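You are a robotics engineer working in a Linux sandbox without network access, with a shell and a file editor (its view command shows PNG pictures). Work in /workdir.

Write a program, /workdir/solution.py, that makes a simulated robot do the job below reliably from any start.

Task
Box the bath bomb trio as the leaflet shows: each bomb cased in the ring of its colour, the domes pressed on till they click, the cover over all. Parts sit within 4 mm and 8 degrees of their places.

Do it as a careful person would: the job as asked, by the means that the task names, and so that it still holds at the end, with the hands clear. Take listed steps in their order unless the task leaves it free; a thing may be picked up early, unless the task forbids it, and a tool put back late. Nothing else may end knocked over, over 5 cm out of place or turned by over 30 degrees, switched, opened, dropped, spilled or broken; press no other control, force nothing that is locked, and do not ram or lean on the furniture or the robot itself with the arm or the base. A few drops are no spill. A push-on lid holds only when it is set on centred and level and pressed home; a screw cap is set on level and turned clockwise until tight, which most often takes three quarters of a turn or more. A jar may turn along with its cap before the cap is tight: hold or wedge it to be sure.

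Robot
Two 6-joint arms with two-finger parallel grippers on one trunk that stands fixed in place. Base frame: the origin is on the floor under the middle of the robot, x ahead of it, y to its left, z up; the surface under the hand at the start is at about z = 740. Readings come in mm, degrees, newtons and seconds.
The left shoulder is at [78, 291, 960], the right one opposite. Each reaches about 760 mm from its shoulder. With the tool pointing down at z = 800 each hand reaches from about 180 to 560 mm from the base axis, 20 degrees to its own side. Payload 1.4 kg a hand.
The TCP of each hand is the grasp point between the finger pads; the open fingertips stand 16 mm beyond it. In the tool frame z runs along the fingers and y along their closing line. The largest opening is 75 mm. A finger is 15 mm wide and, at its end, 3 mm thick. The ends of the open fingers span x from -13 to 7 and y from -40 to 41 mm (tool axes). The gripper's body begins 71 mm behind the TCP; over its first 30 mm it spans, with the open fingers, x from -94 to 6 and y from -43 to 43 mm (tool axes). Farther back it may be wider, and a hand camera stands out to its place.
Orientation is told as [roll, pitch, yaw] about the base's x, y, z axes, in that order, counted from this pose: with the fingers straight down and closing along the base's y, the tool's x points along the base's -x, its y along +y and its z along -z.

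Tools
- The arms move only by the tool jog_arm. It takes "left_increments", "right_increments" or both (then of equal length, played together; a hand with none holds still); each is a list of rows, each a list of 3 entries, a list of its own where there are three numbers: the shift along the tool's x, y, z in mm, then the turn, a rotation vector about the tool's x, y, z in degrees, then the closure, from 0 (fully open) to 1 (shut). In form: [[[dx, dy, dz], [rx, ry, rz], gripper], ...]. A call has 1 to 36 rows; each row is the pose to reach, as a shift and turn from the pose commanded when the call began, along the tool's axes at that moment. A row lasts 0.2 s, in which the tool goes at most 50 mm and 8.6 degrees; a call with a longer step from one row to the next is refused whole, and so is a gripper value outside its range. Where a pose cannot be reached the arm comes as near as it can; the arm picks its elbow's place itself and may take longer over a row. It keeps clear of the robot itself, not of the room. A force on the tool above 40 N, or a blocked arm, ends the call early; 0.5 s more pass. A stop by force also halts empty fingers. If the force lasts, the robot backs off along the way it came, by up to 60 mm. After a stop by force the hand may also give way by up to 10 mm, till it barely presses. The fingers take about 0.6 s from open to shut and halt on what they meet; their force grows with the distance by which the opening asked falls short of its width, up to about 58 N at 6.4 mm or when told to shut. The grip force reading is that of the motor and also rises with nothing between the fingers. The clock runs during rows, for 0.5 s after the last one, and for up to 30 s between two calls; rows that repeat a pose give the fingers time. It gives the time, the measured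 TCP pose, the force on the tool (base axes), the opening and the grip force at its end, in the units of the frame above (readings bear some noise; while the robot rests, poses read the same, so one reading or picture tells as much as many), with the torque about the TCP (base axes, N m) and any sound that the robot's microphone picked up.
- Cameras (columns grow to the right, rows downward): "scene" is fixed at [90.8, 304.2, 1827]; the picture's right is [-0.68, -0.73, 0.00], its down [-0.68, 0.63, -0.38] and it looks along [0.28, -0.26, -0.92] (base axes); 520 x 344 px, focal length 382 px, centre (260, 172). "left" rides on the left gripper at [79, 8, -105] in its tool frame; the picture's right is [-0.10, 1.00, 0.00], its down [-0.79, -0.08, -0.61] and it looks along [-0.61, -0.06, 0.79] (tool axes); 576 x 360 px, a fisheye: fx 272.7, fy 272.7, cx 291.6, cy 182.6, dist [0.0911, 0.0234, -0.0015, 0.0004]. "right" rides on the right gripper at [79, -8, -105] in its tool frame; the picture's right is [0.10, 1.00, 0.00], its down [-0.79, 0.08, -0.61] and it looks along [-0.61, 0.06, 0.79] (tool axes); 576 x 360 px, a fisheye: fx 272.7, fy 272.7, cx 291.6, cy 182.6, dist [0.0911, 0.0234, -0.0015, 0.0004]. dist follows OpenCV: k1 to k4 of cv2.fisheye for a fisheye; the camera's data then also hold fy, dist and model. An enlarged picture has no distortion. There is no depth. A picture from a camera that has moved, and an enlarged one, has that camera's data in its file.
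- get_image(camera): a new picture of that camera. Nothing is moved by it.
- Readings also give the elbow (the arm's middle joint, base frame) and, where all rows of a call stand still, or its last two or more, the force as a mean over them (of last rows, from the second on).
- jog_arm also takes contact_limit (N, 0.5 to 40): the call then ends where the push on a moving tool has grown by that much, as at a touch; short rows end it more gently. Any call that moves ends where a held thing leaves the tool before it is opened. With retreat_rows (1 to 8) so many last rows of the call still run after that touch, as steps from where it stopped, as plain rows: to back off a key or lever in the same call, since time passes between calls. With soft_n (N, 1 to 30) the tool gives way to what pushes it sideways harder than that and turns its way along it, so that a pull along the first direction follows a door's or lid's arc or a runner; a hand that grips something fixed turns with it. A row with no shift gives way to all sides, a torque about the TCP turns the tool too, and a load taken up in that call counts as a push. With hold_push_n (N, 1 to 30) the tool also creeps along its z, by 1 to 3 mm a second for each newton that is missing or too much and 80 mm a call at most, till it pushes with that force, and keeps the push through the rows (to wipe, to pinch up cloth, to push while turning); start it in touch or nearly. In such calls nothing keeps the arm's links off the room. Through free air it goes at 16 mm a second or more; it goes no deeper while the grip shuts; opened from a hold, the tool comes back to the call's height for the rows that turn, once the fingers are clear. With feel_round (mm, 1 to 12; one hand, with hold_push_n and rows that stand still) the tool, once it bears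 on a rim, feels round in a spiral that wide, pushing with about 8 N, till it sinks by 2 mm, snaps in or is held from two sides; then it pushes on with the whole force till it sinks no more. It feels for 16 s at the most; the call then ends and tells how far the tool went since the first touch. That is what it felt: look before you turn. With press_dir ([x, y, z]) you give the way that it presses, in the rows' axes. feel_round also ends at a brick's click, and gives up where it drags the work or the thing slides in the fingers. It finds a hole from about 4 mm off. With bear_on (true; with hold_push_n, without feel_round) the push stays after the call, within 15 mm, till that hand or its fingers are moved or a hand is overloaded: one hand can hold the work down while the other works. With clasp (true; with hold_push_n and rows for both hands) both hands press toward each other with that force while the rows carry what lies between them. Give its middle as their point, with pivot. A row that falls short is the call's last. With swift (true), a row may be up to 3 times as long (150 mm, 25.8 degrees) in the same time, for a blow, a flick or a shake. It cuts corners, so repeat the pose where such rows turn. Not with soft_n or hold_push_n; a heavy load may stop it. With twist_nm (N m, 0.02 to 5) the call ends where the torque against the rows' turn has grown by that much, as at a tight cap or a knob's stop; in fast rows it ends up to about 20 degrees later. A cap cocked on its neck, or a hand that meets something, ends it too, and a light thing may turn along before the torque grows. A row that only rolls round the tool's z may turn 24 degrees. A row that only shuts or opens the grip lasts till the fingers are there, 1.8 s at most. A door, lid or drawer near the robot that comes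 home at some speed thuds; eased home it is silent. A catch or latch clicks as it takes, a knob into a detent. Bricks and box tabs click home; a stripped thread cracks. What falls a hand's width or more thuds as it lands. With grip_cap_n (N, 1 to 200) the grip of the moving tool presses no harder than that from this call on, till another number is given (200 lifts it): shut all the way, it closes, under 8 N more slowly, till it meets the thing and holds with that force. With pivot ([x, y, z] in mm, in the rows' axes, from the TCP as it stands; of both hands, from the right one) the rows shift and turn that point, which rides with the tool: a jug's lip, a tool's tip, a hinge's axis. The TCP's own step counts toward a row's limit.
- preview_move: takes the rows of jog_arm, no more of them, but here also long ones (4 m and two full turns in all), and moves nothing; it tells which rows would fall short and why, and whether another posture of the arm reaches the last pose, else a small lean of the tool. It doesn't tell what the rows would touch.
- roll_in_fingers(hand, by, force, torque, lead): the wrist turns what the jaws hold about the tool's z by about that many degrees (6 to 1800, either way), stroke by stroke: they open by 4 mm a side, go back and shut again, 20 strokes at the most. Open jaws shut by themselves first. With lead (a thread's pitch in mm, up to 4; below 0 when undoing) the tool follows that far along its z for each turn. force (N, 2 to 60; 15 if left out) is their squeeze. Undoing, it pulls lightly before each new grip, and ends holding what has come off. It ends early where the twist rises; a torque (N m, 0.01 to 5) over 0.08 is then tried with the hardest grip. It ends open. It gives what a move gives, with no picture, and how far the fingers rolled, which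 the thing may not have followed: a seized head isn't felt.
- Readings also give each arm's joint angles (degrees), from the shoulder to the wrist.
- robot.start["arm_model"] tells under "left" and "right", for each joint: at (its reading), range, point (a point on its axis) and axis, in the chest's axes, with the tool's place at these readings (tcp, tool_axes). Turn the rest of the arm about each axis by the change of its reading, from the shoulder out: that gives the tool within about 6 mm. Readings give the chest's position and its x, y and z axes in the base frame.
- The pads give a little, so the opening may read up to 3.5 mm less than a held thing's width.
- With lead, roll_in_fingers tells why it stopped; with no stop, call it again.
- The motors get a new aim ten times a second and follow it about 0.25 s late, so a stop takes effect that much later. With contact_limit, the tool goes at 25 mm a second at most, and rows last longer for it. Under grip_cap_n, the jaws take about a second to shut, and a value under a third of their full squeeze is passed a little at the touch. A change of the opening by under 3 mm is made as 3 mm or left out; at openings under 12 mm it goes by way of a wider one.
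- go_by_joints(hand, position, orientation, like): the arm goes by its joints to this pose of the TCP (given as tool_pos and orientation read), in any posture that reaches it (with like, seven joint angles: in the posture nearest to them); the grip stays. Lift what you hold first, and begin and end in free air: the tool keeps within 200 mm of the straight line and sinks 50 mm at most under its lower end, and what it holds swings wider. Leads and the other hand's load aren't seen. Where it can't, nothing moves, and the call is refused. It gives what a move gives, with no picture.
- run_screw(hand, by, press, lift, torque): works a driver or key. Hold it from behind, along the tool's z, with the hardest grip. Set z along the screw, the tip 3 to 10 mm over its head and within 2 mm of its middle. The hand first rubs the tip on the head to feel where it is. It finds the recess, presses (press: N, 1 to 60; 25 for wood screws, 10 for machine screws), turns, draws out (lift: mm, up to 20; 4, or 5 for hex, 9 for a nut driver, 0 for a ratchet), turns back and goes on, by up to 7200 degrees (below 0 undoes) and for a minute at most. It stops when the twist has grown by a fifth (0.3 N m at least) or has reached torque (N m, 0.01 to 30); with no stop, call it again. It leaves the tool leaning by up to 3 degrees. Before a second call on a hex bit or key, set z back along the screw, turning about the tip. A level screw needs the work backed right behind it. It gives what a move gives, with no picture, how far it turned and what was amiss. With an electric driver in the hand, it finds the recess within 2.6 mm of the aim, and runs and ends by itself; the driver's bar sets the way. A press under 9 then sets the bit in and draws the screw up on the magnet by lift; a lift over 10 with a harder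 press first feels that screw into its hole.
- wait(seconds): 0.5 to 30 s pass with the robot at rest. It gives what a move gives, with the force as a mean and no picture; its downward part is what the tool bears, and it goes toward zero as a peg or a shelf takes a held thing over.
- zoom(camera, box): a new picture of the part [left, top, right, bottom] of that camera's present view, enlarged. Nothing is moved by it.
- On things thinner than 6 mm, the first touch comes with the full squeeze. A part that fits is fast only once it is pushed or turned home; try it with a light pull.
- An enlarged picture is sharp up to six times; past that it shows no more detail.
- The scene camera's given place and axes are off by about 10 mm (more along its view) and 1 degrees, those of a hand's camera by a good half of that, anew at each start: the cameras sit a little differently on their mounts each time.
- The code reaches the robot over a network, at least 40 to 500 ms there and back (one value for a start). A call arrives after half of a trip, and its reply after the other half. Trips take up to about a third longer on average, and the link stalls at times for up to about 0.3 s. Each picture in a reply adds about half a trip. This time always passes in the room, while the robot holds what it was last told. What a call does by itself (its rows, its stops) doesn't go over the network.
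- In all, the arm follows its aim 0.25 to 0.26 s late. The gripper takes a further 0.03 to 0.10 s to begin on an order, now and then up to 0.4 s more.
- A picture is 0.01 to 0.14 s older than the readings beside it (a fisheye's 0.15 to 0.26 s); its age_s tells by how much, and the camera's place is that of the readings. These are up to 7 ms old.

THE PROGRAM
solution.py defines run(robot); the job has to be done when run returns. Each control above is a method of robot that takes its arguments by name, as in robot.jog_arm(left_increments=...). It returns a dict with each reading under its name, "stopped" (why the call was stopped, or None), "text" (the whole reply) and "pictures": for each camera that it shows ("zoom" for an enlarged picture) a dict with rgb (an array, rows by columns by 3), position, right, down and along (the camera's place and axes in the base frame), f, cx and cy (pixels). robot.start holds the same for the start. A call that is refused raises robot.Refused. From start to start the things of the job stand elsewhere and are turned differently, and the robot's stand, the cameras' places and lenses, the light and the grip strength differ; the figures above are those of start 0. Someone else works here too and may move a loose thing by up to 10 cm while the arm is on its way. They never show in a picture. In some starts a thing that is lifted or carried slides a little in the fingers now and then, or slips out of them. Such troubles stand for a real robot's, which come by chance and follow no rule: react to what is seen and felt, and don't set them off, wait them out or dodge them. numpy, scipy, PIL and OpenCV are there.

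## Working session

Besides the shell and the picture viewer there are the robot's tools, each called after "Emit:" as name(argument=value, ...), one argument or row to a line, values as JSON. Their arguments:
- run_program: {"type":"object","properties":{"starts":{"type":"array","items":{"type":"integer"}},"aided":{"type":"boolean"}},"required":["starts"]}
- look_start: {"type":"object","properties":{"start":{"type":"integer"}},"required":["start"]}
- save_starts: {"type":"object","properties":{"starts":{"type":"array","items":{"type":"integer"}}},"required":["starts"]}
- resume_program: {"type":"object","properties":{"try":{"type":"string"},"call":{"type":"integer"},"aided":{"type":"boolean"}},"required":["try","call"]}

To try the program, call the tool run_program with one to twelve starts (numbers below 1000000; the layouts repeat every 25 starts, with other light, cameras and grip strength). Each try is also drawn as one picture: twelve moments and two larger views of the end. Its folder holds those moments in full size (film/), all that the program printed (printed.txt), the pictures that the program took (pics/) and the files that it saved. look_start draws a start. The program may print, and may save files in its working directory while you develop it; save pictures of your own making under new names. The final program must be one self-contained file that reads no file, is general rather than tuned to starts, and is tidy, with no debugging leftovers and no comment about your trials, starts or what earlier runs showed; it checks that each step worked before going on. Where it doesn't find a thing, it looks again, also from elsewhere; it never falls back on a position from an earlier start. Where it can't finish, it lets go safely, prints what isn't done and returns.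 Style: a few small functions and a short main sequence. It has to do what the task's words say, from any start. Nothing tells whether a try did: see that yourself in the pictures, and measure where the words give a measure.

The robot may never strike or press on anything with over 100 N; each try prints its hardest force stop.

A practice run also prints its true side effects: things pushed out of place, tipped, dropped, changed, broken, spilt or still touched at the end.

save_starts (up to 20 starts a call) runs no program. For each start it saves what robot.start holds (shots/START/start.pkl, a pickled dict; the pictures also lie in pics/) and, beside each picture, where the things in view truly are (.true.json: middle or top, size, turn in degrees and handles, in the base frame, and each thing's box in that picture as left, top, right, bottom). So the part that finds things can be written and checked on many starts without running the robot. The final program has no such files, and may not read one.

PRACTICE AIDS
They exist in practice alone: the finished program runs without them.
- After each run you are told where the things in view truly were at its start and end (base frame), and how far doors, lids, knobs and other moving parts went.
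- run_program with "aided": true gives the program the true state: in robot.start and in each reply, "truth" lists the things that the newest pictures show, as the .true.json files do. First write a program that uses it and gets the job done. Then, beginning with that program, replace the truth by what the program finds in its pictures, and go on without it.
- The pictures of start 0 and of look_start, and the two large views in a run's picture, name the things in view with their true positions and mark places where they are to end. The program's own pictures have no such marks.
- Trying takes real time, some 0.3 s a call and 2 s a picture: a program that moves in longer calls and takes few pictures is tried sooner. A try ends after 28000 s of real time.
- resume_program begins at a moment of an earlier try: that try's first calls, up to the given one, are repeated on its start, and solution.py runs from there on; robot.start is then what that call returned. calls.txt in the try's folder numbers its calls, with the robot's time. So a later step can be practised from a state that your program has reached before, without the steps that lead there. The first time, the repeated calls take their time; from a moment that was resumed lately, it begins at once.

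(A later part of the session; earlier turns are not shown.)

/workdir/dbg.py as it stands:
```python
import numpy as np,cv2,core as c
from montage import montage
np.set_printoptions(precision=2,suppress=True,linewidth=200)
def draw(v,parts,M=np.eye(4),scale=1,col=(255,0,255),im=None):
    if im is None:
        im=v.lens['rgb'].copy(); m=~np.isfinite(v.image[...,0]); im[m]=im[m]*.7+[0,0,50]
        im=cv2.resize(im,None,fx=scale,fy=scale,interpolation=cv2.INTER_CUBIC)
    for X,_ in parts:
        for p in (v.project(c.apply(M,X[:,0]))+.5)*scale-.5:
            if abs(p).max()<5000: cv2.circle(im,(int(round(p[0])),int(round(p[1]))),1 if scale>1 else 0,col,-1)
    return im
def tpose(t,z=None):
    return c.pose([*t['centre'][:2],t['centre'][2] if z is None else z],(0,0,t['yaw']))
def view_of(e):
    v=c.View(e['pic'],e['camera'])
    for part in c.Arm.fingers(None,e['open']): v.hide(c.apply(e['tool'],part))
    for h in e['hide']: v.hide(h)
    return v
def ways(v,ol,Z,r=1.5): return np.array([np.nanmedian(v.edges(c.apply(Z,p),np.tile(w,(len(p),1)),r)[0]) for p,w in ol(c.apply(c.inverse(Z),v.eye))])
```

```bash
cd /workdir && cat src/a_geom.py src/b_view.py
```

```text
"""Box the bath bomb trio: cups into the rings, bombs by colour, domes pressed on, cover over all.

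Lengths are in mm and angles in degrees. A pose is a 4 x 4 matrix. The arms' readings are
corrected by sightings of the tray, and every grasp and placement is steered by the hand's camera.
"""
from collections import Counter
from contextlib import suppress
from dataclasses import dataclass
from itertools import product

import cv2
import numpy as np
from scipy.ndimage import distance_transform_edt, map_coordinates, maximum_filter
from scipy.spatial import cKDTree
from scipy.spatial.transform import Rotation

SIDE = {"left": 1, "right": -1}
MAT, TRAY_TOP = 746.0, 764.0
RINGS = {"orange": -68.0, "purple": 0.0, "green": 68.0}


# ---------------------------------------------------------------- geometry

def pose(place=(0, 0, 0), turn=(0, 0, 0)):
    """The pose with this place and this rotation vector."""
    matrix = np.eye(4)
    matrix[:3, :3] = cv2.Rodrigues(np.radians(np.array(turn, float)))[0]
    matrix[:3, 3] = place
    return matrix


def spin(axis, angle):
    return pose(turn=np.eye(3)["xyz".index(axis)] * angle)


def inverse(matrix):
    return np.linalg.inv(matrix)


def apply(matrix, points):
    return np.asarray(points, float) @ matrix[:3, :3].T + matrix[:3, 3]


def twist(matrix):
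    """Place and rotation vector of a pose, as six numbers."""
    return np.r_[matrix[:3, 3], np.degrees(cv2.Rodrigues(matrix[:3, :3].copy())[0].ravel())]


def heading(vector):
    return np.degrees(np.arctan2(vector[1], vector[0]))


def norm(vectors):
    return np.linalg.norm(vectors, axis=-1)


def raised(place, height):
    return pose((0, 0, height)) @ place


def turned(place, yaw):
    """The pose turned about its own z axis, till its x axis points toward this heading."""
    return place @ spin("z", heading(spin("z", yaw)[:3, 0] @ place[:3, :3]))


def levelled(place, height):
    return pose((*place[:2, 3], height), (0, 0, heading(place[:, 0])))


def tilt(place):
    return np.degrees(np.arccos(min(place[2, 2], 1)))


def grid(*axes):
    return np.stack(np.meshgrid(*axes, indexing="ij"), -1)


def circle(radius, height=0.0, count=60):
    """Points and tangents of a level circle; a negative radius runs the other way round."""
    angle = np.linspace(0, 2 * np.pi, count, endpoint=False)
    cos, sin = np.cos(angle), np.sin(angle)
    points = np.c_[abs(radius) * cos, abs(radius) * sin, np.full(count, height)]
    return np.stack([points, points + np.sign(radius) * np.c_[-sin, cos, 0 * cos]], 1)


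def segment(start, end, pitch=2.0):
    """Points and tangents of a straight edge, short of its ends."""
    length = norm(np.subtract(end, start))
    along = np.subtract(end, start) / length
    points = start + along * np.arange(2, length - 1.9, pitch)[:, None]
    return np.stack([points, points + along], 1)


def slope_of(function, at, step=1e-3):
    base = function(at)
    return np.stack([(function(at + nudge) - base) / step for nudge in step * np.eye(len(at))], -1)


DOWN = spin("y", 180)
JOINT_LOW = np.array([-144, -84, 24, -84, 6, -114.0])
JOINT_HIGH = np.array([169, 114, 171, 84, 174, 114.0])


def forward(side, q):
    """The tool's pose, from the shoulder, at the joint angles q."""
    return (spin("z", -side * q[0]) @ pose((20, 0, 0), (0, q[1], 0)) @ pose((0, 0, 264), (0, q[2], 0))
            @ pose((-60, 0, 245), (0, q[3], 0)) @ pose((0, 0, 74.1), (-side * (q[4] - 90), 0, 0))
            @ spin("z", -side * q[5]) @ pose((44, 0, 166.2)))


def backward(side, tool):
    """The joint angles for a pose from the shoulder, or None beyond the arm's length."""
    wrist = apply(tool, (-44, 0, -166.2))
    swing = heading(wrist)
    local = spin("z", -swing) @ tool
    pitch = np.arctan2(local[0, 2], local[2, 2]) % (2 * np.pi)
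    yaw, roll = -np.arcsin(local[1, 2]), np.arctan2(local[1, 0], local[1, 1])
    out, up = norm(wrist[:2]) - 20 - 74.1 * np.sin(pitch), wrist[2] - 74.1 * np.cos(pitch)
    upper, fore = 264.0, np.hypot(60, 245)
    cosine = (out ** 2 + up ** 2 - upper ** 2 - fore ** 2) / (2 * upper * fore)
    if abs(cosine) > 1:
        return None
    bend = np.arccos(cosine)
    shoulder = np.arctan2(out, up) - np.arctan2(fore * np.sin(bend), upper + fore * cosine)
    elbow = bend + np.arctan2(60, 245)
    angles = np.degrees([shoulder, elbow, pitch - shoulder - elbow, -side * yaw, -side * roll])
    return np.r_[-side * swing, angles + (0, 0, 0, 90, 0)]


# ---------------------------------------------------------------- pictures

TABLE = grid(np.arange(130.0, 800, 2), np.arange(-700.0, 700, 2))    # the places that are searched
STEP = np.sign(np.arange(-7.0, 8))[None] * np.hanning(17)[1:-1] / 3.5


def camera_pose(picture):
    left, _, right = np.linalg.svd(np.array([picture["right"], picture["down"], picture["along"]], float).T)
    matrix = pose(picture["position"])
    matrix[:3, :3] = left @ right
    return matrix


def sample(image, pixels):
    """The image between its pixels; not a number outside it."""
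    return cv2.remap(image, pixels.clip(-9, 9999).astype(np.float32), None, cv2.INTER_LINEAR,
                     borderValue=(np.nan,) * 3)


class View:
    """A picture with the pose of the camera that took it."""

    def __init__(self, picture, camera):
        self.lens, self.camera = picture, camera
        self.image = cv2.GaussianBlur(picture["rgb"].astype(np.float32), (0, 0), 0.7) + 8

    @property
    def eye(self):
        return self.camera[:3, 3]

    def project(self, points):
        local = (np.asarray(points, float) - self.eye) @ self.camera[:3, :3]
        lens = self.lens
        if lens.get("model") == "fisheye":
            off_axis = norm(local[..., :2]) + 1e-9
            angle = np.arctan2(off_axis, local[..., 2])
            scale = angle * np.polyval([*lens["dist"][::-1], 1], angle ** 2) / off_axis
        else:
            scale = 1 / np.maximum(local[..., 2], 1.0)
        return local[..., :2] * scale[..., None] * lens["f"] + (lens["cx"] - 0.5, lens["cy"] - 0.5)

    def hide(self, points):
        """Blank out what lies behind the convex body with these corners."""
        between = (points[:, None] + points[None]).reshape(-1, 3) / 2
        hull = cv2.convexHull(self.project(between).clip(-5000, 5000).astype(np.int32))
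        cv2.fillConvexPoly(self.image, hull, (np.nan,) * 3)

    def from_above(self, height):
        """The logarithm of the picture as it would lie on a level plane over the table."""
        return np.log(sample(self.image, self.project(np.dstack([TABLE, np.full(TABLE.shape[:2], height)]))))

    def slide(self, point, height):
        """The point at this height that looks the same from here."""
        return self.eye + (point - self.eye) * (height - self.eye[2]) / (point[2] - self.eye[2])

    def across(self, curve):
        """A curve's pixels, a step of 1 mm to its left, and the steps that shifts along x, y and z make."""
        pixels = self.project(curve)
        tangent = pixels[:, 1] - pixels[:, 0]
        shifts = self.project(curve[:, :1] + np.eye(3)) - pixels[:, :1]
        scale = np.sqrt((shifts ** 2).sum((1, 2)) / 2) / (norm(tangent) + 1e-9)
        return pixels[:, :1], (tangent[:, ::-1] * (1, -1) * scale[:, None])[:, None], shifts

    def likeness(self, curve, colours, offsets):
        """How well the curve lies on edges when it is shifted by each of these offsets."""
        pixels, left, shifts = self.across(curve)
        pixels = pixels + offsets @ shifts
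        rise = np.log(sample(self.image, pixels + 1.1 * left) / sample(self.image, pixels - 1.1 * left))
        return np.nan_to_num(strength_of(rise, colours)).clip(0, 0.7).mean(0)

    def edges(self, curve, colours, reach):
        """Look across a curve for the step whose colour is stronger on its left.

        Gives each point's way to the step in mm, the step's strength, and how a shift of the
        point shortens that way."""
        pixels, left, shifts = self.across(curve)
        pitch = max(0.1, 0.3 / np.median(norm(left)))
        steps = np.arange(-int(reach / pitch) - 8, int(reach / pitch) + 9) * pitch
        profile = sample(self.image, pixels + left * steps[:, None])
        light = np.nan_to_num(profile, nan=100).mean((1, 2), keepdims=True)
        hue_only = abs(colours.sum(1))[:, None, None] < 1e-6
        rise = cv2.filter2D(np.where(hue_only, np.log(profile), profile / light), -1, STEP)[:, 7:-7]
        rise = strength_of(rise, colours)
        seen = np.isfinite(rise[:, rise.shape[1] // 2])
        rise = np.nan_to_num(rise)
        best = (rise * (1 - 0.4 * (steps[7:-7] / reach) ** 2)).argmax(1).clip(1, rise.shape[1] - 2)
        before, peak, after = (rise[np.arange(len(best)), best + k] for k in (-1, 0, 1))
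        fraction = ((before - after) / np.minimum(2 * (before + after - 2 * peak), -1e-6)).clip(-1, 1)
        return (steps[7 + best] + fraction * pitch, np.where(seen, peak, np.nan),
                (shifts * left).sum(2) / (norm(left) ** 2 + 1e-9))


def strength_of(rise, colours):
    return (rise * colours[:, None, :3]).sum(2) + norm(rise) * colours[:, 3:]


def traced(view, outline, place):
    """The curve of a thing's outline as the view would show it, and the colour of each point's edge."""
    parts = outline(apply(inverse(place), view.eye))
    return (apply(place, np.concatenate([points for points, _ in parts])),
            np.concatenate([np.tile(colour, (len(points), 1)) for points, colour in parts]))


def fit(view, outline, start, freedom, reaches):
    """Move an outline onto the view's edges; gives the share of it that lies on an edge, and its pose."""
    place = start
    stiffness = np.diag(1 / np.square(freedom))
    for reach in reaches:
        curve, colours = traced(view, outline, place)
        way, strength, pull = view.edges(curve, colours, reach)
        design = np.c_[pull, np.radians(np.cross(curve[:, 0] - place[:3, 3], pull))]
        so_far = np.r_[place[:3, 3] - start[:3, 3], twist(place @ inverse(start))[3:]]
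        step = np.zeros(6)
        for slack in reach * np.array([1, 0.6, 0.4, 0.25, 0.2, 0.2]):
            weight = np.nan_to_num(strength).clip(0, 1) / (1 + ((way - design @ step) / slack) ** 2) ** 2 / slack ** 2
            step = np.linalg.solve(design.T * weight @ design + stiffness,
                                   design.T * weight @ way - stiffness @ so_far)
        place = pose(place[:3, 3] + step[:3], step[3:]) @ pose(-place[:3, 3]) @ place
    seen = np.isfinite(strength)
    good = (strength[seen] > 0.4) & (abs(way - design @ step)[seen] < 0.45)
    return good.sum() / max(seen.sum(), 50), place


def locate(view, outline, guess, freedom, spread):
    """The best fit of an outline from the likeliest places within so many mm of a guess."""
    sight = guess[:3, 3] - view.eye
    axes = np.linalg.svd(sight[None])[2]
    aside = np.arange(-spread, spread + 0.1, 1.5)
    depths = 0.035 * norm(sight) * np.arange(-9, 10)
    offsets = grid(depths[abs(depths) <= spread], aside, aside).reshape(-1, 3) @ axes
    curve, colours = traced(view, outline, guess)
    likeness = view.likeness(curve[::3], colours[::3], offsets)
    fits = [fit(view, outline, guess, freedom, (4, 2.5, 1.5, 1, 1))]
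    while len(fits) < 5 and max(score for score, _ in fits) < 0.9:
        offset = offsets[likeness.argmax()]
        likeness[norm(offsets - offset) < 3] = 0
        fits.append(fit(view, outline, pose(offset) @ guess, freedom, (2 + len(fits) % 2 * 4, 4, 2.5, 1.5, 1, 1)))
    return max(fits, key=lambda found: found[0])
```

```bash
cd /workdir && cat src/c_things.py; cat spy.py; cat summ.py
```

```text
# ---------------------------------------------------------------- the things

# What marks an edge: the weights of a step in red, green and blue, and of a step of any kind.
BRIGHT = np.array([0.7, 0.7, 0.7, 0])
ANY = np.array([0, 0, 0, 2.5])
GOLD = np.array([1.5, 1.5, -3, 0])
RIBBON = np.array([2.4, -0.7, -1.7, 0])
HUES = {"orange": np.array([2.5, -1, -1.5, 0]), "purple": np.array([1.5, -3, 1.5, 0]),
        "green": np.array([-0.5, 2.5, -2, 0])}
# The logarithms of red over green and of green over blue.
TINTS = {"orange": (0.43, 0.75), "purple": (0.32, -0.36), "green": (-0.19, 0.6), "orange bomb": (0.54, 1.05),
         "purple bomb": (0.35, -0.45), "green bomb": (-0.2, 0.7), "ribbon": (0.85, 1.1), "mat": (-0.27, 0.05)}


def facing(curve, eye, limit):
    """The part of a level circle on the eye's side; with the eye mirrored, the far part."""
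    return curve[curve[:, 0, :2] @ eye[:2] > limit * norm(curve[0, 0, :2]) * norm(eye[:2])]


def tray_outline(eye, bright=BRIGHT):
    parts = [(circle(radius) + (offset, 0, 0), bright) for offset in RINGS.values() for radius in (32.15, -24.75)]
    for turn, out, half in ((0, 104, 36), (90, 36, 104), (180, 104, 36), (270, 36, 104)):
        beyond = apply(spin("z", -turn), eye)[0] - out
        ledge, depth = (5, -18) if beyond > 5 else (5, -12) if -beyond < eye[2] * 5 / 12 else (0, 0)
        edge = segment((out + ledge, -half, depth), (out + ledge, half, depth), 4)
        parts.append((apply(spin("z", turn), edge), -1.5 * bright))
    return parts


def veiled_tray_outline(eye):
    """The tray's outline through the cover, which dims its edges."""
    return tray_outline(eye, 2.5 * BRIGHT)


def lathed(*profile, count=20):
    return np.concatenate([circle(radius, height, count)[:, 0] for radius, height in profile])


def contour(points, eye):
    """Points and tangents of the edge of a convex body, as an eye sees it."""
    local = (points - eye) @ np.linalg.svd(eye[None])[2].T
    order = cv2.convexHull(np.float32(1000 * local[:, 1:] / local[:, :1]), returnPoints=False).ravel()
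    corners = points[np.r_[order, order[0]]]
    way = np.r_[0, norm(np.diff(corners, axis=0)).cumsum()]
    steps = np.arange(0, way[-1], 1.5)[:, None] + (0, 0.3)
    return np.stack([np.interp(steps, way, axis) for axis in corners.T], -1)


BOWL = lathed((26.5, -1), (26.5, -10.2), (22.4, -20.3), (14.2, -28), count=120)


def cup_outline(eye):
    flanks = contour(BOWL, eye)
    return [(facing(circle(25.7, 0, 90), -eye, 0.3), ANY), (circle(-23.4, 0, 90), BRIGHT + ANY / 2),
            (facing(circle(25.7, 0, 45), eye, 0.3), ANY * 1.5), (flanks[flanks[:, 0, 2] < -3], ANY)]


def silhouette(radius, eye):
    """The edge of a ball round the origin, as an eye sees it."""
    share = radius / norm(eye)
    toward = spin("z", heading(eye)) @ spin("y", np.degrees(np.arccos(eye[2] / norm(eye))))
    return apply(toward, circle(radius * np.sqrt(1 - share ** 2), radius * share, 90))


def dome_outline(eye):
    top = silhouette(29.6, eye - (0, 0, 4.5))
    return [(facing(circle(29.8, 0.7, 120), eye, 0.2), GOLD), (facing(circle(-29.6, 5.6, 120), eye, 0.2), GOLD),
            (facing(circle(29.7, 6, 60), -eye, 0.2), GOLD * 2), (top[top[:, 0, 2] > 2] + (0, 0, 4.5), ANY * 1.5)]


def bomb_outline(colour):
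    return lambda eye: [(silhouette(22.45, eye), HUES[colour])]


def cover_outline(eye):
    edges = []
    for turn, end, first in ((0, 107.8, 45), (180, 107.8, 45), (90, 40, 18), (270, 40, 18)):
        corners = [(first, -7.85, 62), (end, -7.85, 62), (end, 7.85, 62), (first, 7.85, 62)]
        if apply(spin("z", -turn), eye)[0] > end + 15:
            corners[2:2] = [(end, -7.85, -1.2), (end, 7.85, -1.2)]
        edges += [apply(spin("z", turn), segment(*ends)) for ends in zip(corners, corners[1:])]
    return [(edge, RIBBON) for edge in edges]


def block(length, width, low, high):
    axes = [np.linspace(a, b, int((b - a) / 9) + 2) for a, b in ((-length, length), (-width, width), (low, high))]
    return grid(*axes).reshape(-1, 3)


@dataclass
class Kind:
    """What the things of one kind look like and how they are handled. Heights are those of the origin."""
    outline: object
    body: np.ndarray    # points that fill out its shape
    freedom: tuple      # how far a fit may shift and turn it
    rest: float         # over the mat, when it stands there
    seat: float         # over the tray's top, when it is in its place
    stops: tuple        # over its seat, where the hand looks on the way down
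    entry: float        # over its seat, where it first meets what holds it
    release: float      # over its seat, where the fingers open
    pinch: float        # the grip's height over the origin
    widths: dict        # the opening that it fills, by the turn of the grip
    squash: float = 1   # the share of its width that is left where the grip dents it


ROUND, BALL, BOX = (10, 10, 10, 6, 6, 0.1), (10, 10, 10, 0.01, 0.01, 0.01), (12, 12, 12, 4, 4, 5)
TRAY_BODY = block(109, 41, -18, 0)
COVER_RIMS = [apply(spin("z", turn), grid((out - 3, out + 1), (-half, half), (z - 1.5, z + 1.5)).reshape(-1, 3))
              for turn, out, half in ((0, 108, 40), (90, 40, 108), (180, 108, 40), (270, 40, 108)) for z in (0, 62)]
BOMB_BODY = lathed((8, -22), (19, -14), (23.5, 0), (21, 10), (15, 18), (6, 23))
KINDS = {
    "cup": Kind(cup_outline, lathed((14, -28), (25, -16), (28, -8), (28, 1)), ROUND,
                28, 16, (50, 20, 7), 3, 1, -4, {0: 52}, 0.962),
    "dome": Kind(dome_outline, lathed((31, -1), (31, 8), (27, 18), (20, 27), (8, 34)), ROUND,
                 0, 11, (50, 22, 9), 5, 1, 9.5, {0: 57}, 0.952),
    "cover": Kind(cover_outline, np.r_[block(108, 40, 0, 62), block(36, 10, 62, 84)], BOX,
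                  0, -12, (75, 60, 30, 16), 12, -3, 72, {0: 20, 90: 71}),
    **{f"{colour} bomb": Kind(bomb_outline(colour), BOMB_BODY, BALL, 22.5, 14, (45, 16), 12.5, 12.5, 1, {0: 44})
       for colour in RINGS},
}


@dataclass(eq=False)
class Thing:
    name: str
    place: np.ndarray
    clicked: bool = False
    missed: int = 0    # looks in a row that didn't show it

    @property
    def kind(self):
        return KINDS[self.name]

    @property
    def body(self):
        return apply(self.place, self.kind.body)


# ---------------------------------------------------------------- finding things from above

NEAR = grid(np.arange(-120, 121, 2), np.arange(-120, 121, 2)) @ (1, 1j)    # a filter's places, as complex numbers


def tint(above, name, spread=0.16):
    """How well each pixel has this tint, from 0 to 1."""
    red, green, blue = np.moveaxis(above, -1, 0)
    red_green, green_blue = TINTS[name]
    return np.exp(-((red - green - red_green) ** 2 + (green - blue - green_blue) ** 2 / 4) / (2 * spread ** 2))


def mean_over(image, weights):
    """The weighted mean round each pixel; what isn't seen counts as nothing."""
    return cv2.filter2D(np.nan_to_num(image), -1, weights / abs(weights).sum(), borderType=cv2.BORDER_CONSTANT)


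def band(inner, outer):
    return (abs(NEAR) >= inner) & (abs(NEAR) <= outer)


def peaks(scores, least):
    """The cells that score best in their neighbourhood, the best first."""
    cells = np.argwhere((scores == maximum_filter(scores, 25)) & (scores > least))
    return sorted(map(tuple, cells), key=lambda cell: -scores[cell])


def spot_tray(view):
    """The likeliest pose of three coloured rings in a row, or None."""
    above = view.from_above(TRAY_TOP)
    bright = (above.mean(2) - 4.1).clip(0, 0.4) / 0.4
    rings = {}
    for colour in RINGS:
        coloured = tint(above, colour) * bright
        rings[colour] = np.max([mean_over(coloured, band(25 * size, 31 * size)) - mean_over(coloured, band(0, 21 * size))
                                - mean_over(coloured, band(35 * size, 41 * size)) for size in (0.88, 1, 1.13)], 0)
    best, found = 0.0, None
    arms = np.concatenate([circle(radius / 2, count=120)[:, 0, :2] for radius in range(58, 80, 2)])
    for cell in peaks(rings["purple"], 0.05):
        scores = rings["purple"][cell] + sum(map_coordinates(rings[colour], (cell + way * arms).T, order=1)
                                             for colour, way in (("green", 1), ("orange", -1)))
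        if scores.max() > best:
            best, arm = scores.max(), arms[scores.argmax()]
            sight = np.r_[TABLE[cell], TRAY_TOP] - view.eye
            found = pose(view.eye + sight * 34 / norm(arm), (0, 0, heading(arm)))
    return found


def spot_bombs(view):
    above = view.from_above(MAT + 22)
    for colour in RINGS:
        coloured = tint(above, f"{colour} bomb", 0.18)
        for cell in peaks(mean_over(coloured, band(0, 20)) - mean_over(coloured, band(36, 46)), 0.4)[:2]:
            yield [Thing(f"{colour} bomb", pose((*TABLE[cell], MAT + 22)))]


def spot_cases(view):
    """Round things, each as a cup and as a dome."""
    above = view.from_above(MAT + 15)
    slopes = np.nan_to_num(cv2.Sobel(above, -1, 0, 1) + 1j * cv2.Sobel(above, -1, 1, 0)) / 8
    grain = (slopes ** 2).sum(2) / ((abs(slopes) ** 2).sum(2) + 0.03 ** 2)
    radial = band(22, 33) * np.exp(2j * np.angle(NEAR))
    for cell in peaks(mean_over(grain.real, radial.real) + mean_over(grain.imag, radial.imag), 0.6)[:12]:
        point = np.r_[TABLE[cell], MAT + 15]
        yield [Thing(name, pose(view.slide(point, MAT + KINDS[name].rest))) for name in ("cup", "dome")]


def spot_covers(view):
    ribbon = tint(view.from_above(MAT + 62), "ribbon", 0.2)
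    scores = []
    for yaw in range(0, 180, 5):
        local = NEAR * np.exp(-1j * np.radians(yaw))
        along, aside = abs(local.real), abs(local.imag)
        cross = (along < 108) & (aside < 8) | (along < 8) & (aside < 40)
        beside = (along > 14) & (along < 130) & (aside > 14) & (aside < 40) | (along > 114) & (aside < 14)
        scores.append(mean_over(ribbon, cross / cross.sum() - beside / beside.sum()) * 2)
    for cell in peaks(np.max(scores, 0), 0.3)[:2]:
        yield [Thing("cover", pose((*TABLE[cell], MAT), (0, 0, 5 * np.argmax(scores, 0)[cell])))]

"""dev: logs what core does, with the truth beside it where the run is aided"""
import sys,time,pickle,functools,traceback
from dbg import *
S=dict(n=0,t=0,truth=[],all={},views=[],job=None)
def log(*a):
    if a==('',): return
    with open('log.txt','a') as f: print('%4d'%S['t'],*a,file=f)
class Rob:
    def __init__(s,r): s.r=r; s.start=r.start; s.Refused=r.Refused; s.calls=0; s.note(r.start)
    def note(s,r):
        S['t']=r.get('time',S['t'])
        if r.get('pictures'): S['truth']=r.get('truth',[])
        if r.get('heard'): log('   HEARD',r['heard'])
        if r.get('stopped'): log('   STOPPED',r['stopped'])
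        for l in str(r.get('text','')).split('\n'):
            if not any(l.startswith(k) for k in ('time','left_','right_','chest','heard')) and l.strip() and 'times; it' not in l and l[:25] not in S['all']: S['all'][l[:25]]=1; log('   TEXT',l[:200])
    def __getattr__(s,n):
        def f(**k):
            s.calls+=1
            try: r=getattr(s.r,n)(**k)
            except s.Refused as e: log('   REFUSED',n,e); raise
            s.note(r); return r
        return f
def fmt(P,yaw=False): return '(%.1f %.1f %.1f|%.1f %.1f%s)'%(*P[:3,3],*(P[:2,2]*57.3),'|%.1f'%c.heading(P[:,0]) if yaw else '')
def true_near(name,p):
    key={'bomb':'small'}.get(name.split()[-1],name.split()[-1]); T=[t for t in S['truth'] if key in t['name']]
    if not T: return ''
    t=min(T,key=lambda t:c.norm(np.array(t['centre'][:2])-p[:2])); o='T%s t%d'%(tuple(int(x) for x in t['centre']),t['tilt'])
    if key in('tray','cover'): o+=' y%d'%t['yaw']
    Y=[y for y in S['truth'] if 'tray' in y['name']]
    if Y and key!='tray':
        l=c.apply(c.inverse(tpose(Y[0],764)),t['centre'])
        if abs(l[0])<120 and abs(l[1])<50: o+=' rel(%.1f %.1f)'%(l[0],l[1])
    return o
_locate=c.locate
def locate(view,outline,guess,freedom,spread):
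    g,P=_locate(view,outline,guess,freedom,spread); fr=sys._getframe(1)
    while fr.f_code.co_name.startswith('<'): fr=fr.f_back
    who=fr.f_code.co_name; name=(fr.f_locals['thing'].name if who=='measure' else None) or {c.tray_outline:'tray',c.veiled_tray_outline:'tray'}.get(outline) or [k for k,v in c.KINDS.items() if v.outline is outline][0]
    S['n']+=1; tag=who[:4]+'_'+name.replace(' ','')
    cv2.imwrite('d%03d_%s.jpg'%(S['n'],tag),draw(view,outline(c.apply(c.inverse(P),view.eye)),P,col=(0,0,255) if name=='cover' else (255,0,255))[::-1,::-1,::-1])
    arm=fr.f_locals.get('arm'); S['views'].append(dict(n=S['n'],who=who,name=name,pic={**view.lens,'rgb':cv2.imencode('.png',view.lens['rgb'])[1]},nan=np.packbits(np.isnan(view.image[...,0])),camera=view.camera,guess=guess,spread=spread,P=P,g=g,tool=arm.tool,open=arm.opening,held=fr.f_locals.get('held'),truth=S['truth']))
    d=c.twist(c.inverse(guess)@P)
    log('   %3d'%S['n'],tag,'%.2f'%g,fmt(P,name in('tray','cover')),'d(%.1f %.1f %.1f)'%tuple(d[:3]),('op%.1f'%arm.opening if fr.f_locals.get('held') else ''),true_near(name,P[:3,3]))
    return g,P
c.locate=locate
def wrap(cls,name,before=None,after=None):
    f=getattr(cls,name)
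    def g(self,*a,**k):
        if before: log(before(self,*a,**k))
        r=f(self,*a,**k)
        if after: log(after(self,r,*a,**k))
        return r
    setattr(cls,name,g)
def st(s): return '%s r%d lean%d swing%d c%.1f w%d'%(s.arm.name[0],c.norm(s.place[:2,3]-s.arm.shoulder[:2,3]),np.degrees(np.arccos(-s.hold[2,2]))+.5,(c.heading(-(s.place@s.hold)[:,0])-s.arm.bearing(s.place)+180)%360-180,s.cost,s.width)
wrap(c.Job,'box',before=lambda j,n,r:'BOX %s %s call %d cpu %d drag %s'%(n,r,j.arms[0].robot.calls,time.process_time(),[a.drag[:,[1,3,4]].T.round(1).tolist() for a in j.arms]))
wrap(c.Job,'plan',after=lambda j,r,*a:' PLAN %s -> %s %s'%(st(r[0]),st(r[1]),'' if r[2] else 'RELAY %s'%fmt(r[1].place,1)))
wrap(c.Job,'sits',after=lambda j,r,a,t,s:' SEAT %s %s %s'%(t.name,fmt(c.inverse(s)@c.inverse(j.tray)@t.place,t.name=='cover'),r))
wrap(c.Job,'recover',before=lambda j:' TROUBLE %s'%(sys.exc_info()[1],))
wrap(c.Scene,'calibrate',after=lambda j,r,a:' CALIB %s %s'%(a.name,a.errors.round(1)))
wrap(c.Scene,'survey',after=lambda j,r,*a:' LOOSE %s'%' '.join(t.name[:3]+str(t.place[:2,3].round().astype(int)) for t in j.loose) if S.pop('scanned',0) else '')
_scan=c.Scene.scan
def scan(*a): S['scanned']=1; _scan(*a)
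c.Scene.scan=scan
c.TRIES=3
wrap(c.Arm,'sink',before=lambda a,h,g,d:'  over %s'%a.miss(a.q,h,g).round(1),after=lambda a,r,h,g,d:'  sunk %s %s'%(a.miss(a.q,h,g).round(1),r))
wrap(c.Job,'let_go',before=lambda j:'  release at %s'%(fmt(c.inverse(j.tray)@j.load.stance.arm.tool@j.load.held)))
wrap(c.Arm,'press',before=lambda a,g:'  press from %s'%a.miss(a.q,c.TIPS,g).round(1),after=lambda a,r,g:'  PRESSED %s %s'%(r,a.miss(a.q,c.TIPS,g).round(1)))
wrap(c.Job,'over_cup',after=lambda j,r,*a:'  cup at %s'%r[:2,3].round(1))
wrap(c.Job,'enter',after=lambda j,r,s:'  ENTER %s %s'%(j.load.thing.name,r))
_play=c.Arm.play
def play(a,aims):
    _play(a,aims); f=sys._getframe(1)
    if f.f_code.co_name=='press':
        R=c.spin('z',-a.bearing(a.tool))[:3,:3]; log('     f',f.f_locals['force'],'off',(R@a.miss(a.q,c.TIPS,f.f_locals['goal'])[:3]).round(1),'F',(R@a.reply[a.name+'_force']).round(1),'dq',(a.q-f.f_locals['q']).round(1))
    f=f.f_back
    f=f.f_back
    if f.f_code.co_name=='settle':
        L=f.f_locals; R=c.spin('z',-a.bearing(a.tool))[:3,:3]; log('     settle',(R@L['off'][:3]).round(1),L['off'][3].round(1),'step',L['step'][[1,3,4,5]].round(2),'got',(a.q-S['q'])[[1,3,4,5]].round(2),'e%.1f'%(a.q-S['q'])[2])
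_move=c.Arm.move
def move(a,tool,speed=180):
    g=a.joints_for(tool); q=a.q.copy()
    try: _move(a,tool,speed)
    finally:
        if g is not None and (abs(a.q-g).max()>1.5 or c.norm(a.tool[:3,3]-tool[:3,3])>10): log('     MOVE',a.name[0],'to',g.round(),'by',(g-q).round(1),'off',(a.q-g).round(1),(a.tool-tool)[:3,3].round())
c.Arm.move=move
_jog=c.Arm.jog
def jog(a,steps,**k):
    S['q']=a.q.copy(); _jog(a,steps,**k)
c.Arm.play=play; c.Arm.jog=jog
def run(robot):
    try: c.run(Rob(robot)); log('END cpu %d'%time.process_time())
    except BaseException: log('CRASH',traceback.format_exc()); raise
    finally: pickle.dump(S['views'],open('views.pkl','wb'))
"""python3 summ.py 023: one block for each try of a run"""
import sys,glob,re
for d in sorted(glob.glob(f'/workdir/runs/{sys.argv[1]}_*')):
    o=[]
    for l in open(d+'/log.txt'):
        t=l[:5].strip(); w=l[5:].split()
        if not w: continue
        if w[0]=='BOX': o.append('|'+(w[1][0] if w[2]!='bomb' else 'b')+('v' if w[1]=='cover' else ''))
        elif w[0]=='TROUBLE': o.append(f' [{t}: '+' '.join(w[1:])[:60]+'] ')
        elif w[0]=='PLAN' and 'RELAY' in l: o.append('R')
        elif w[0]=='ENTER' and w[-1]=='False': o.append('x')
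        elif w[0]=='PRESSED': o.append('+' if w[1]=='True' else '-')
        elif w[0] in('STOPPED','REFUSED','CRASH'): o.append(f' <{t}: '+' '.join(w)[:70]+'> ')
        elif w[0]=='HEARD' and w[1]!='snap': o.append(f' <{t}: {" ".join(w[1:])}> ')
        elif w[0]=='END': o.append(f' END {t}')
    print(d.split('/')[-1][4:],''.join(o))
```

```bash
cd /workdir && python3 summ.py 029; grep -n -B14 -A3 "STOPPED" runs/029_start12/log.txt | head -70; grep -n "TEXT" runs/029_start12/log.txt | head
```

```text
start12 |c|cx|c|b|b|b|d+|d+|d <820: STOPPED stopped in row 3 (right hand): the arm was blocked (hand on so>  [820: stopped in row 3 (right hand): the arm was blocked (hand on ] |d- [893: the dome isn't home] |d <963: STOPPED stopped in row 3 (left hand): the arm was blocked (hand on som>  [963: stopped in row 3 (left hand): the arm was blocked (hand on s]  END 981
start18 |cxxx [288: the cup doesn't go in] |cx|c|c [536: no hand can bring the cup to its place] |c [558: no hand can bring the cup to its place] |c [565: no hand can bring the cup to its place]  END 580
start20 |c [162: the right arm fell short] |cR|c|c|b [497: the orange bomb isn't seen where it should be] |b|b|b|d+|d+|d [921: the dome isn't seen where it should be] |d [1036: the dome isn't seen where it should be] |d [1155: the dome isn't seen where it should be]  END 1216
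start24 |c|c|c [476: the cup doesn't sit right] |cx|b [633: the orange bomb doesn't sit right] |b [650: the orange bomb isn't seen where it should be] |b|b|b|d+|dR+|d <1255: STOPPED stopped in row 3 (left hand): the arm was blocked (hand on som>  [1255: stopped in row 3 (left hand): the arm was blocked (hand on s] |d- [1385: the dome isn't home] |d <1479: STOPPED stopped in row 3 (left hand): the arm was blocked (hand on som>  [1479: stopped in row 3 (left hand): the arm was blocked (hand on s]  END 1565
381- 792    208 meas_dome 0.75 (547.6 -37.1 775.5|0.6 0.2) d(0.7 0.3 -0.3)  T(549, -30, 791) t0 rel(69.0 -1.0)
382- 792    209 read_tray 1.00 (548.6 31.9 764.1|0.0 -0.1|-89.8) d(0.0 -0.3 0.1)  T(550, 39, 755) t0 y-90
383- 792  SEAT dome (0.9 -1.2 0.5|-0.2 0.6) True
384- 794    210 meas_dome 0.73 (547.7 -35.7 774.8|0.5 0.1) d(1.1 0.9 -0.6)  T(549, -30, 791) t0 rel(69.0 -1.0)
385- 804      settle [-1.9 -0.   0. ] -0.1 step [ 0.   -0.43 -0.02  0.  ] got [-0.02 -0.09 -0.08 -0.04] e0.0
386- 806      settle [-1.6 -0.5  0.1] -0.2 step [ 0.   -0.38 -0.17  0.  ] got [ 0.08 -0.46 -0.4  -0.  ] e-0.1
387- 808      settle [0.6 1.1 0.6] 0.1 step [0.   0.14 0.34 0.  ] got [-0.02  0.05  0.51  0.02] e-0.0
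388- 808   over [ 1.9  0.7  5.7 -0.2]
389- 814   sunk [ 1.5  0.5  2.8 -0.1] False
390- 814   press from [ 1.5  0.5  2.8 -0.1]
391- 816      f 6 off [-0.2 -0.4  0.5] F [0.9 0.3 9. ] dq [0.1 0.2 0.1 0.2 0.4 0. ]
392- 817      f 12 off [-2.  -1.2 -1.3] F [ 1.2  0.4 15.6] dq [ 0.1  0.2  0.4  0.3  0.6 -0. ]
393- 818      f 17 off [-4.7 -1.3 -3.5] F [-1.6 -0.9 19.4] dq [ 0.1  0.2  0.7  0.5  0.7 -0.1]
394- 820    HEARD snap
395: 820    STOPPED stopped in row 3 (right hand): the arm was blocked (hand on something outside); the commanded pose is now the measured one
396- 820    TEXT stops so far: 1
397- 820    TEXT stopped in row 3 (right hand): the arm was blocked (hand on something outside); the commanded pose is now the measured one
398- 820  TROUBLE stopped in row 3 (right hand): the arm was blocked (hand on something outside); the commanded pose is now the measured one
--
421- 911    219 read_tray 0.99 (549.4 30.5 764.0|-0.1 -0.3|-89.8) d(1.5 1.4 -0.0)  T(550, 39, 755) t0 y-90
422- 911 BOX dome green call 641 cpu 49 drag [[[0.1, -0.0], [-0.0, 0.0], [-0.0, -0.1]], [[0.3, 0.1], [0.3, -0.1], [-0.5, -0.2]]]
423- 927    220 meas_dome 0.78 (548.9 -36.8 774.6|0.4 -0.1) d(-0.2 -0.3 0.5)  T(550, -29, 790) t0 rel(68.0 0.0)
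424- 927    221 meas_dome 0.83 (548.9 -36.9 774.6|0.3 0.1) d(-0.0 -0.1 -0.0)  T(550, -29, 790) t0 rel(68.0 0.0)
425- 927    222 read_tray 1.00 (549.2 31.6 764.4|-0.0 -0.0|-89.8) d(0.3 0.3 0.4)  T(550, 39, 755) t0 y-90
426- 927  SEAT dome (0.5 -0.4 -0.8|-0.2 0.4) True
427- 941    223 meas_dome 0.65 (549.3 -36.9 773.4|0.1 0.0) d(0.5 0.4 -0.8)  T(550, -29, 790) t0 rel(68.0 0.0)
428- 950      settle [-2.6  0.1  0. ] 0.1 step [ 0.   -0.63 -0.07  0.  ] got [-0.01 -0.04  0.11  0.06] e-0.0
429- 952      settle [-2.2  0.2  0.4] 0.1 step [ 0.   -0.53 -0.11  0.  ] got [ 0.05 -0.31 -0.02  0.05] e-0.1
430- 952   over [ 0.8 -0.3  6.1  0.1]
431- 958   sunk [0.4 0.2 2.4 0.1] False
432- 958   press from [0.4 0.2 2.4 0.1]
433- 960      f 6 off [-0.9  0.9 -0.8] F [ 6.5  0.9 10.6] dq [ 0.1  0.3  0.2 -0.   0.3 -0. ]
434- 962      f 12 off [-3.3  1.2 -3.8] F [-5.1 -0.1 14.6] dq [-0.   0.5  0.2  0.4  0.2 -0. ]
435: 963    STOPPED stopped in row 3 (left hand): the arm was blocked (hand on something outside); the commanded pose is now the measured one
436- 963    TEXT stops so far: 2
437- 963    TEXT stopped in row 3 (left hand): the arm was blocked (hand on something outside); the commanded pose is now the measured one
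438- 963  TROUBLE stopped in row 3 (left hand): the arm was blocked (hand on something outside); the commanded pose is now the measured one
1:   3    TEXT right joints allow a turn about the tool's z of: [160.0, -80.0]
2:   8    TEXT left joints allow a turn about the tool's z of: [100.0, -150.0]
3:  10    TEXT taken
396: 820    TEXT stops so far: 1
397: 820    TEXT stopped in row 3 (right hand): the arm was blocked (hand on something outside); the commanded pose is now the measured one
436: 963    TEXT stops so far: 2
437: 963    TEXT stopped in row 3 (left hand): the arm was blocked (hand on something outside); the commanded pose is now the measured one
```

```bash
cd /workdir && for d in runs/028_* runs/029_*; do echo $d; grep -E "     f [0-9]|HEARD|STOPPED" $d/log.txt | cut -c6-90 | awk '{ if ($1=="f") printf "f%s ", $2; else if ($1=="HEARD") printf "[%s] ", $2; else printf "<STOP> " } END {print ""}'; done; grep -h -A1 "HEARD snap" runs/028_*/log.txt runs/029_*/log.txt | grep "  f " | cut -c6-110
```

```text
runs/028_start0
f6 f12 [snap] f17 f17 f6 f12 [snap] f17 f17 f6 f12 [snap] f17 f17 
runs/028_start12
f6 f12 [snap] f17 f17 f6 f12 [snap] f17 f17 f6 f12 [snap] f17 f17 
runs/028_start20

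runs/028_start21
f6 f12 f17 [snap] f21 f21 f6 f12 f17 [snap] f21 f21 f6 f12 f17 [snap] f21 f21 
runs/028_start22
f6 f12 [snap] f17 f17 f6 [snap] f12 f12 f6 f12 [snap] f17 f17 
runs/028_start5
f6 f12 [snap] f17 f17 f6 f12 f17 [snap] f21 f21 f6 f12 [snap] f17 f17 
runs/029_start12
f6 f12 [snap] f17 f17 f6 f12 f17 [snap] f21 f21 f6 f12 f17 [snap] <STOP> f6 f12 f17 f21 f21 f6 f12 <STOP> 
runs/029_start18

runs/029_start20
f6 f12 [snap] f17 f17 f6 f12 [snap] f17 f17 
runs/029_start24
f6 f12 [snap] f17 f17 f6 f12 f17 [snap] f21 f21 f6 f12 [snap] <STOP> f6 f12 f17 f17 f6 f12 <STOP> 
     f 17 off [-2.8  1.1 -3.7] F [ 1.8  1.  19.7] dq [-0.   0.4  0.5 -0.2 -0.1 -0. ]
     f 17 off [-3.1  0.8 -2.6] F [-1.5 -0.3 18.7] dq [ 0.1  0.5  0.1  0.2  0.1 -0. ]
     f 17 off [-2.2 -0.3 -2. ] F [-0.2  0.5 18.8] dq [-0.   0.5  0.3 -0.1 -0.1 -0.1]
     f 17 off [-3.9  1.  -6.9] F [ 3.8 -0.4 20.1] dq [ 0.1  0.6  0.6 -0.1  0.5  0.1]
     f 17 off [-3.5  1.1 -6.4] F [-1.3 -1.  18.8] dq [ 0.   0.8  0.2  0.5  0.4 -0. ]
     f 17 off [-5.  -1.1 -3.7] F [-3.5  0.2 20.7] dq [ 0.   0.5  0.3  0.6  0.6 -0.1]
     f 21 off [-1.6 -2.1 -4.3] F [-0.6  0.3 22.6] dq [ 0.1  0.7  0.3 -0.4 -0.   0.1]
     f 21 off [-5.  -4.1 -4.8] F [-0.4 -0.6 22. ] dq [ 0.2  0.7  0.5  0.1 -0.5  0.1]
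     f 21 off [-3.1 -0.2 -5.1] F [-1.8  0.2 22.3] dq [ 0.   0.9  0.2  0.  -0.1  0. ]
     f 17 off [-4.7  1.1 -9.6] F [ 4.3  0.1 19.4] dq [ 0.2  0.8  0.6 -0.1  0.3 -0.1]
     f 12 off [-2.2 -0.3 -5.6] F [ 7.4 -1.2 16.6] dq [ 0.2  0.7  0.2 -0.3  0.5  0.1]
     f 17 off [-1.3 -0.6 -7.5] F [-3.3  0.4 17.5] dq [ 0.2  0.8  0.3 -0.4  0.2 -0. ]
     f 17 off [-5.1 -0.2 -4.3] F [-1.9  0.5 22. ] dq [ 0.1  0.1  0.9  0.1  0.6 -0.1]
     f 21 off [-6.6 -1.8 -6.5] F [-2.3  0.7 23.1] dq [-0.   0.4  0.7  0.5  0.6 -0.1]
     f 17 off [-4.8 -1.7 -4.6] F [ 2.5  0.4 19.6] dq [-0.   0.2  0.8  0.   0.6  0. ]
     f 17 off [-2.4  1.7 -7.2] F [ 2.8  0.6 19.9] dq [ 0.1  0.7  0.4 -0.1  0.4 -0. ]
     f 21 off [-4.7  1.  -8.7] F [-4.3 -0.7 21.2] dq [0.1 1.  0.3 0.2 0.4 0. ]
     f 17 off [-1.5 -0.4 -4.4] F [ 3.8 -0.4 20. ] dq [ 0.   0.6  0.5 -0.2  0.1 -0. ]
     f 17 off [-2.3 -1.7 -4.5] F [-3.6  0.3 18.6] dq [ 0.1  0.8 -0.1  0.6  0.2 -0. ]
     f 17 off [-1.7  0.5 -3.3] F [ 0.9  0.  19.7] dq [ 0.1  0.6  0.1  0.2  0.2 -0. ]
     f 21 off [-3.1 -0.6 -5.1] F [-5.5  0.6 22.4] dq [ 0.2  0.8  0.1  0.8  0.  -0.1]
```

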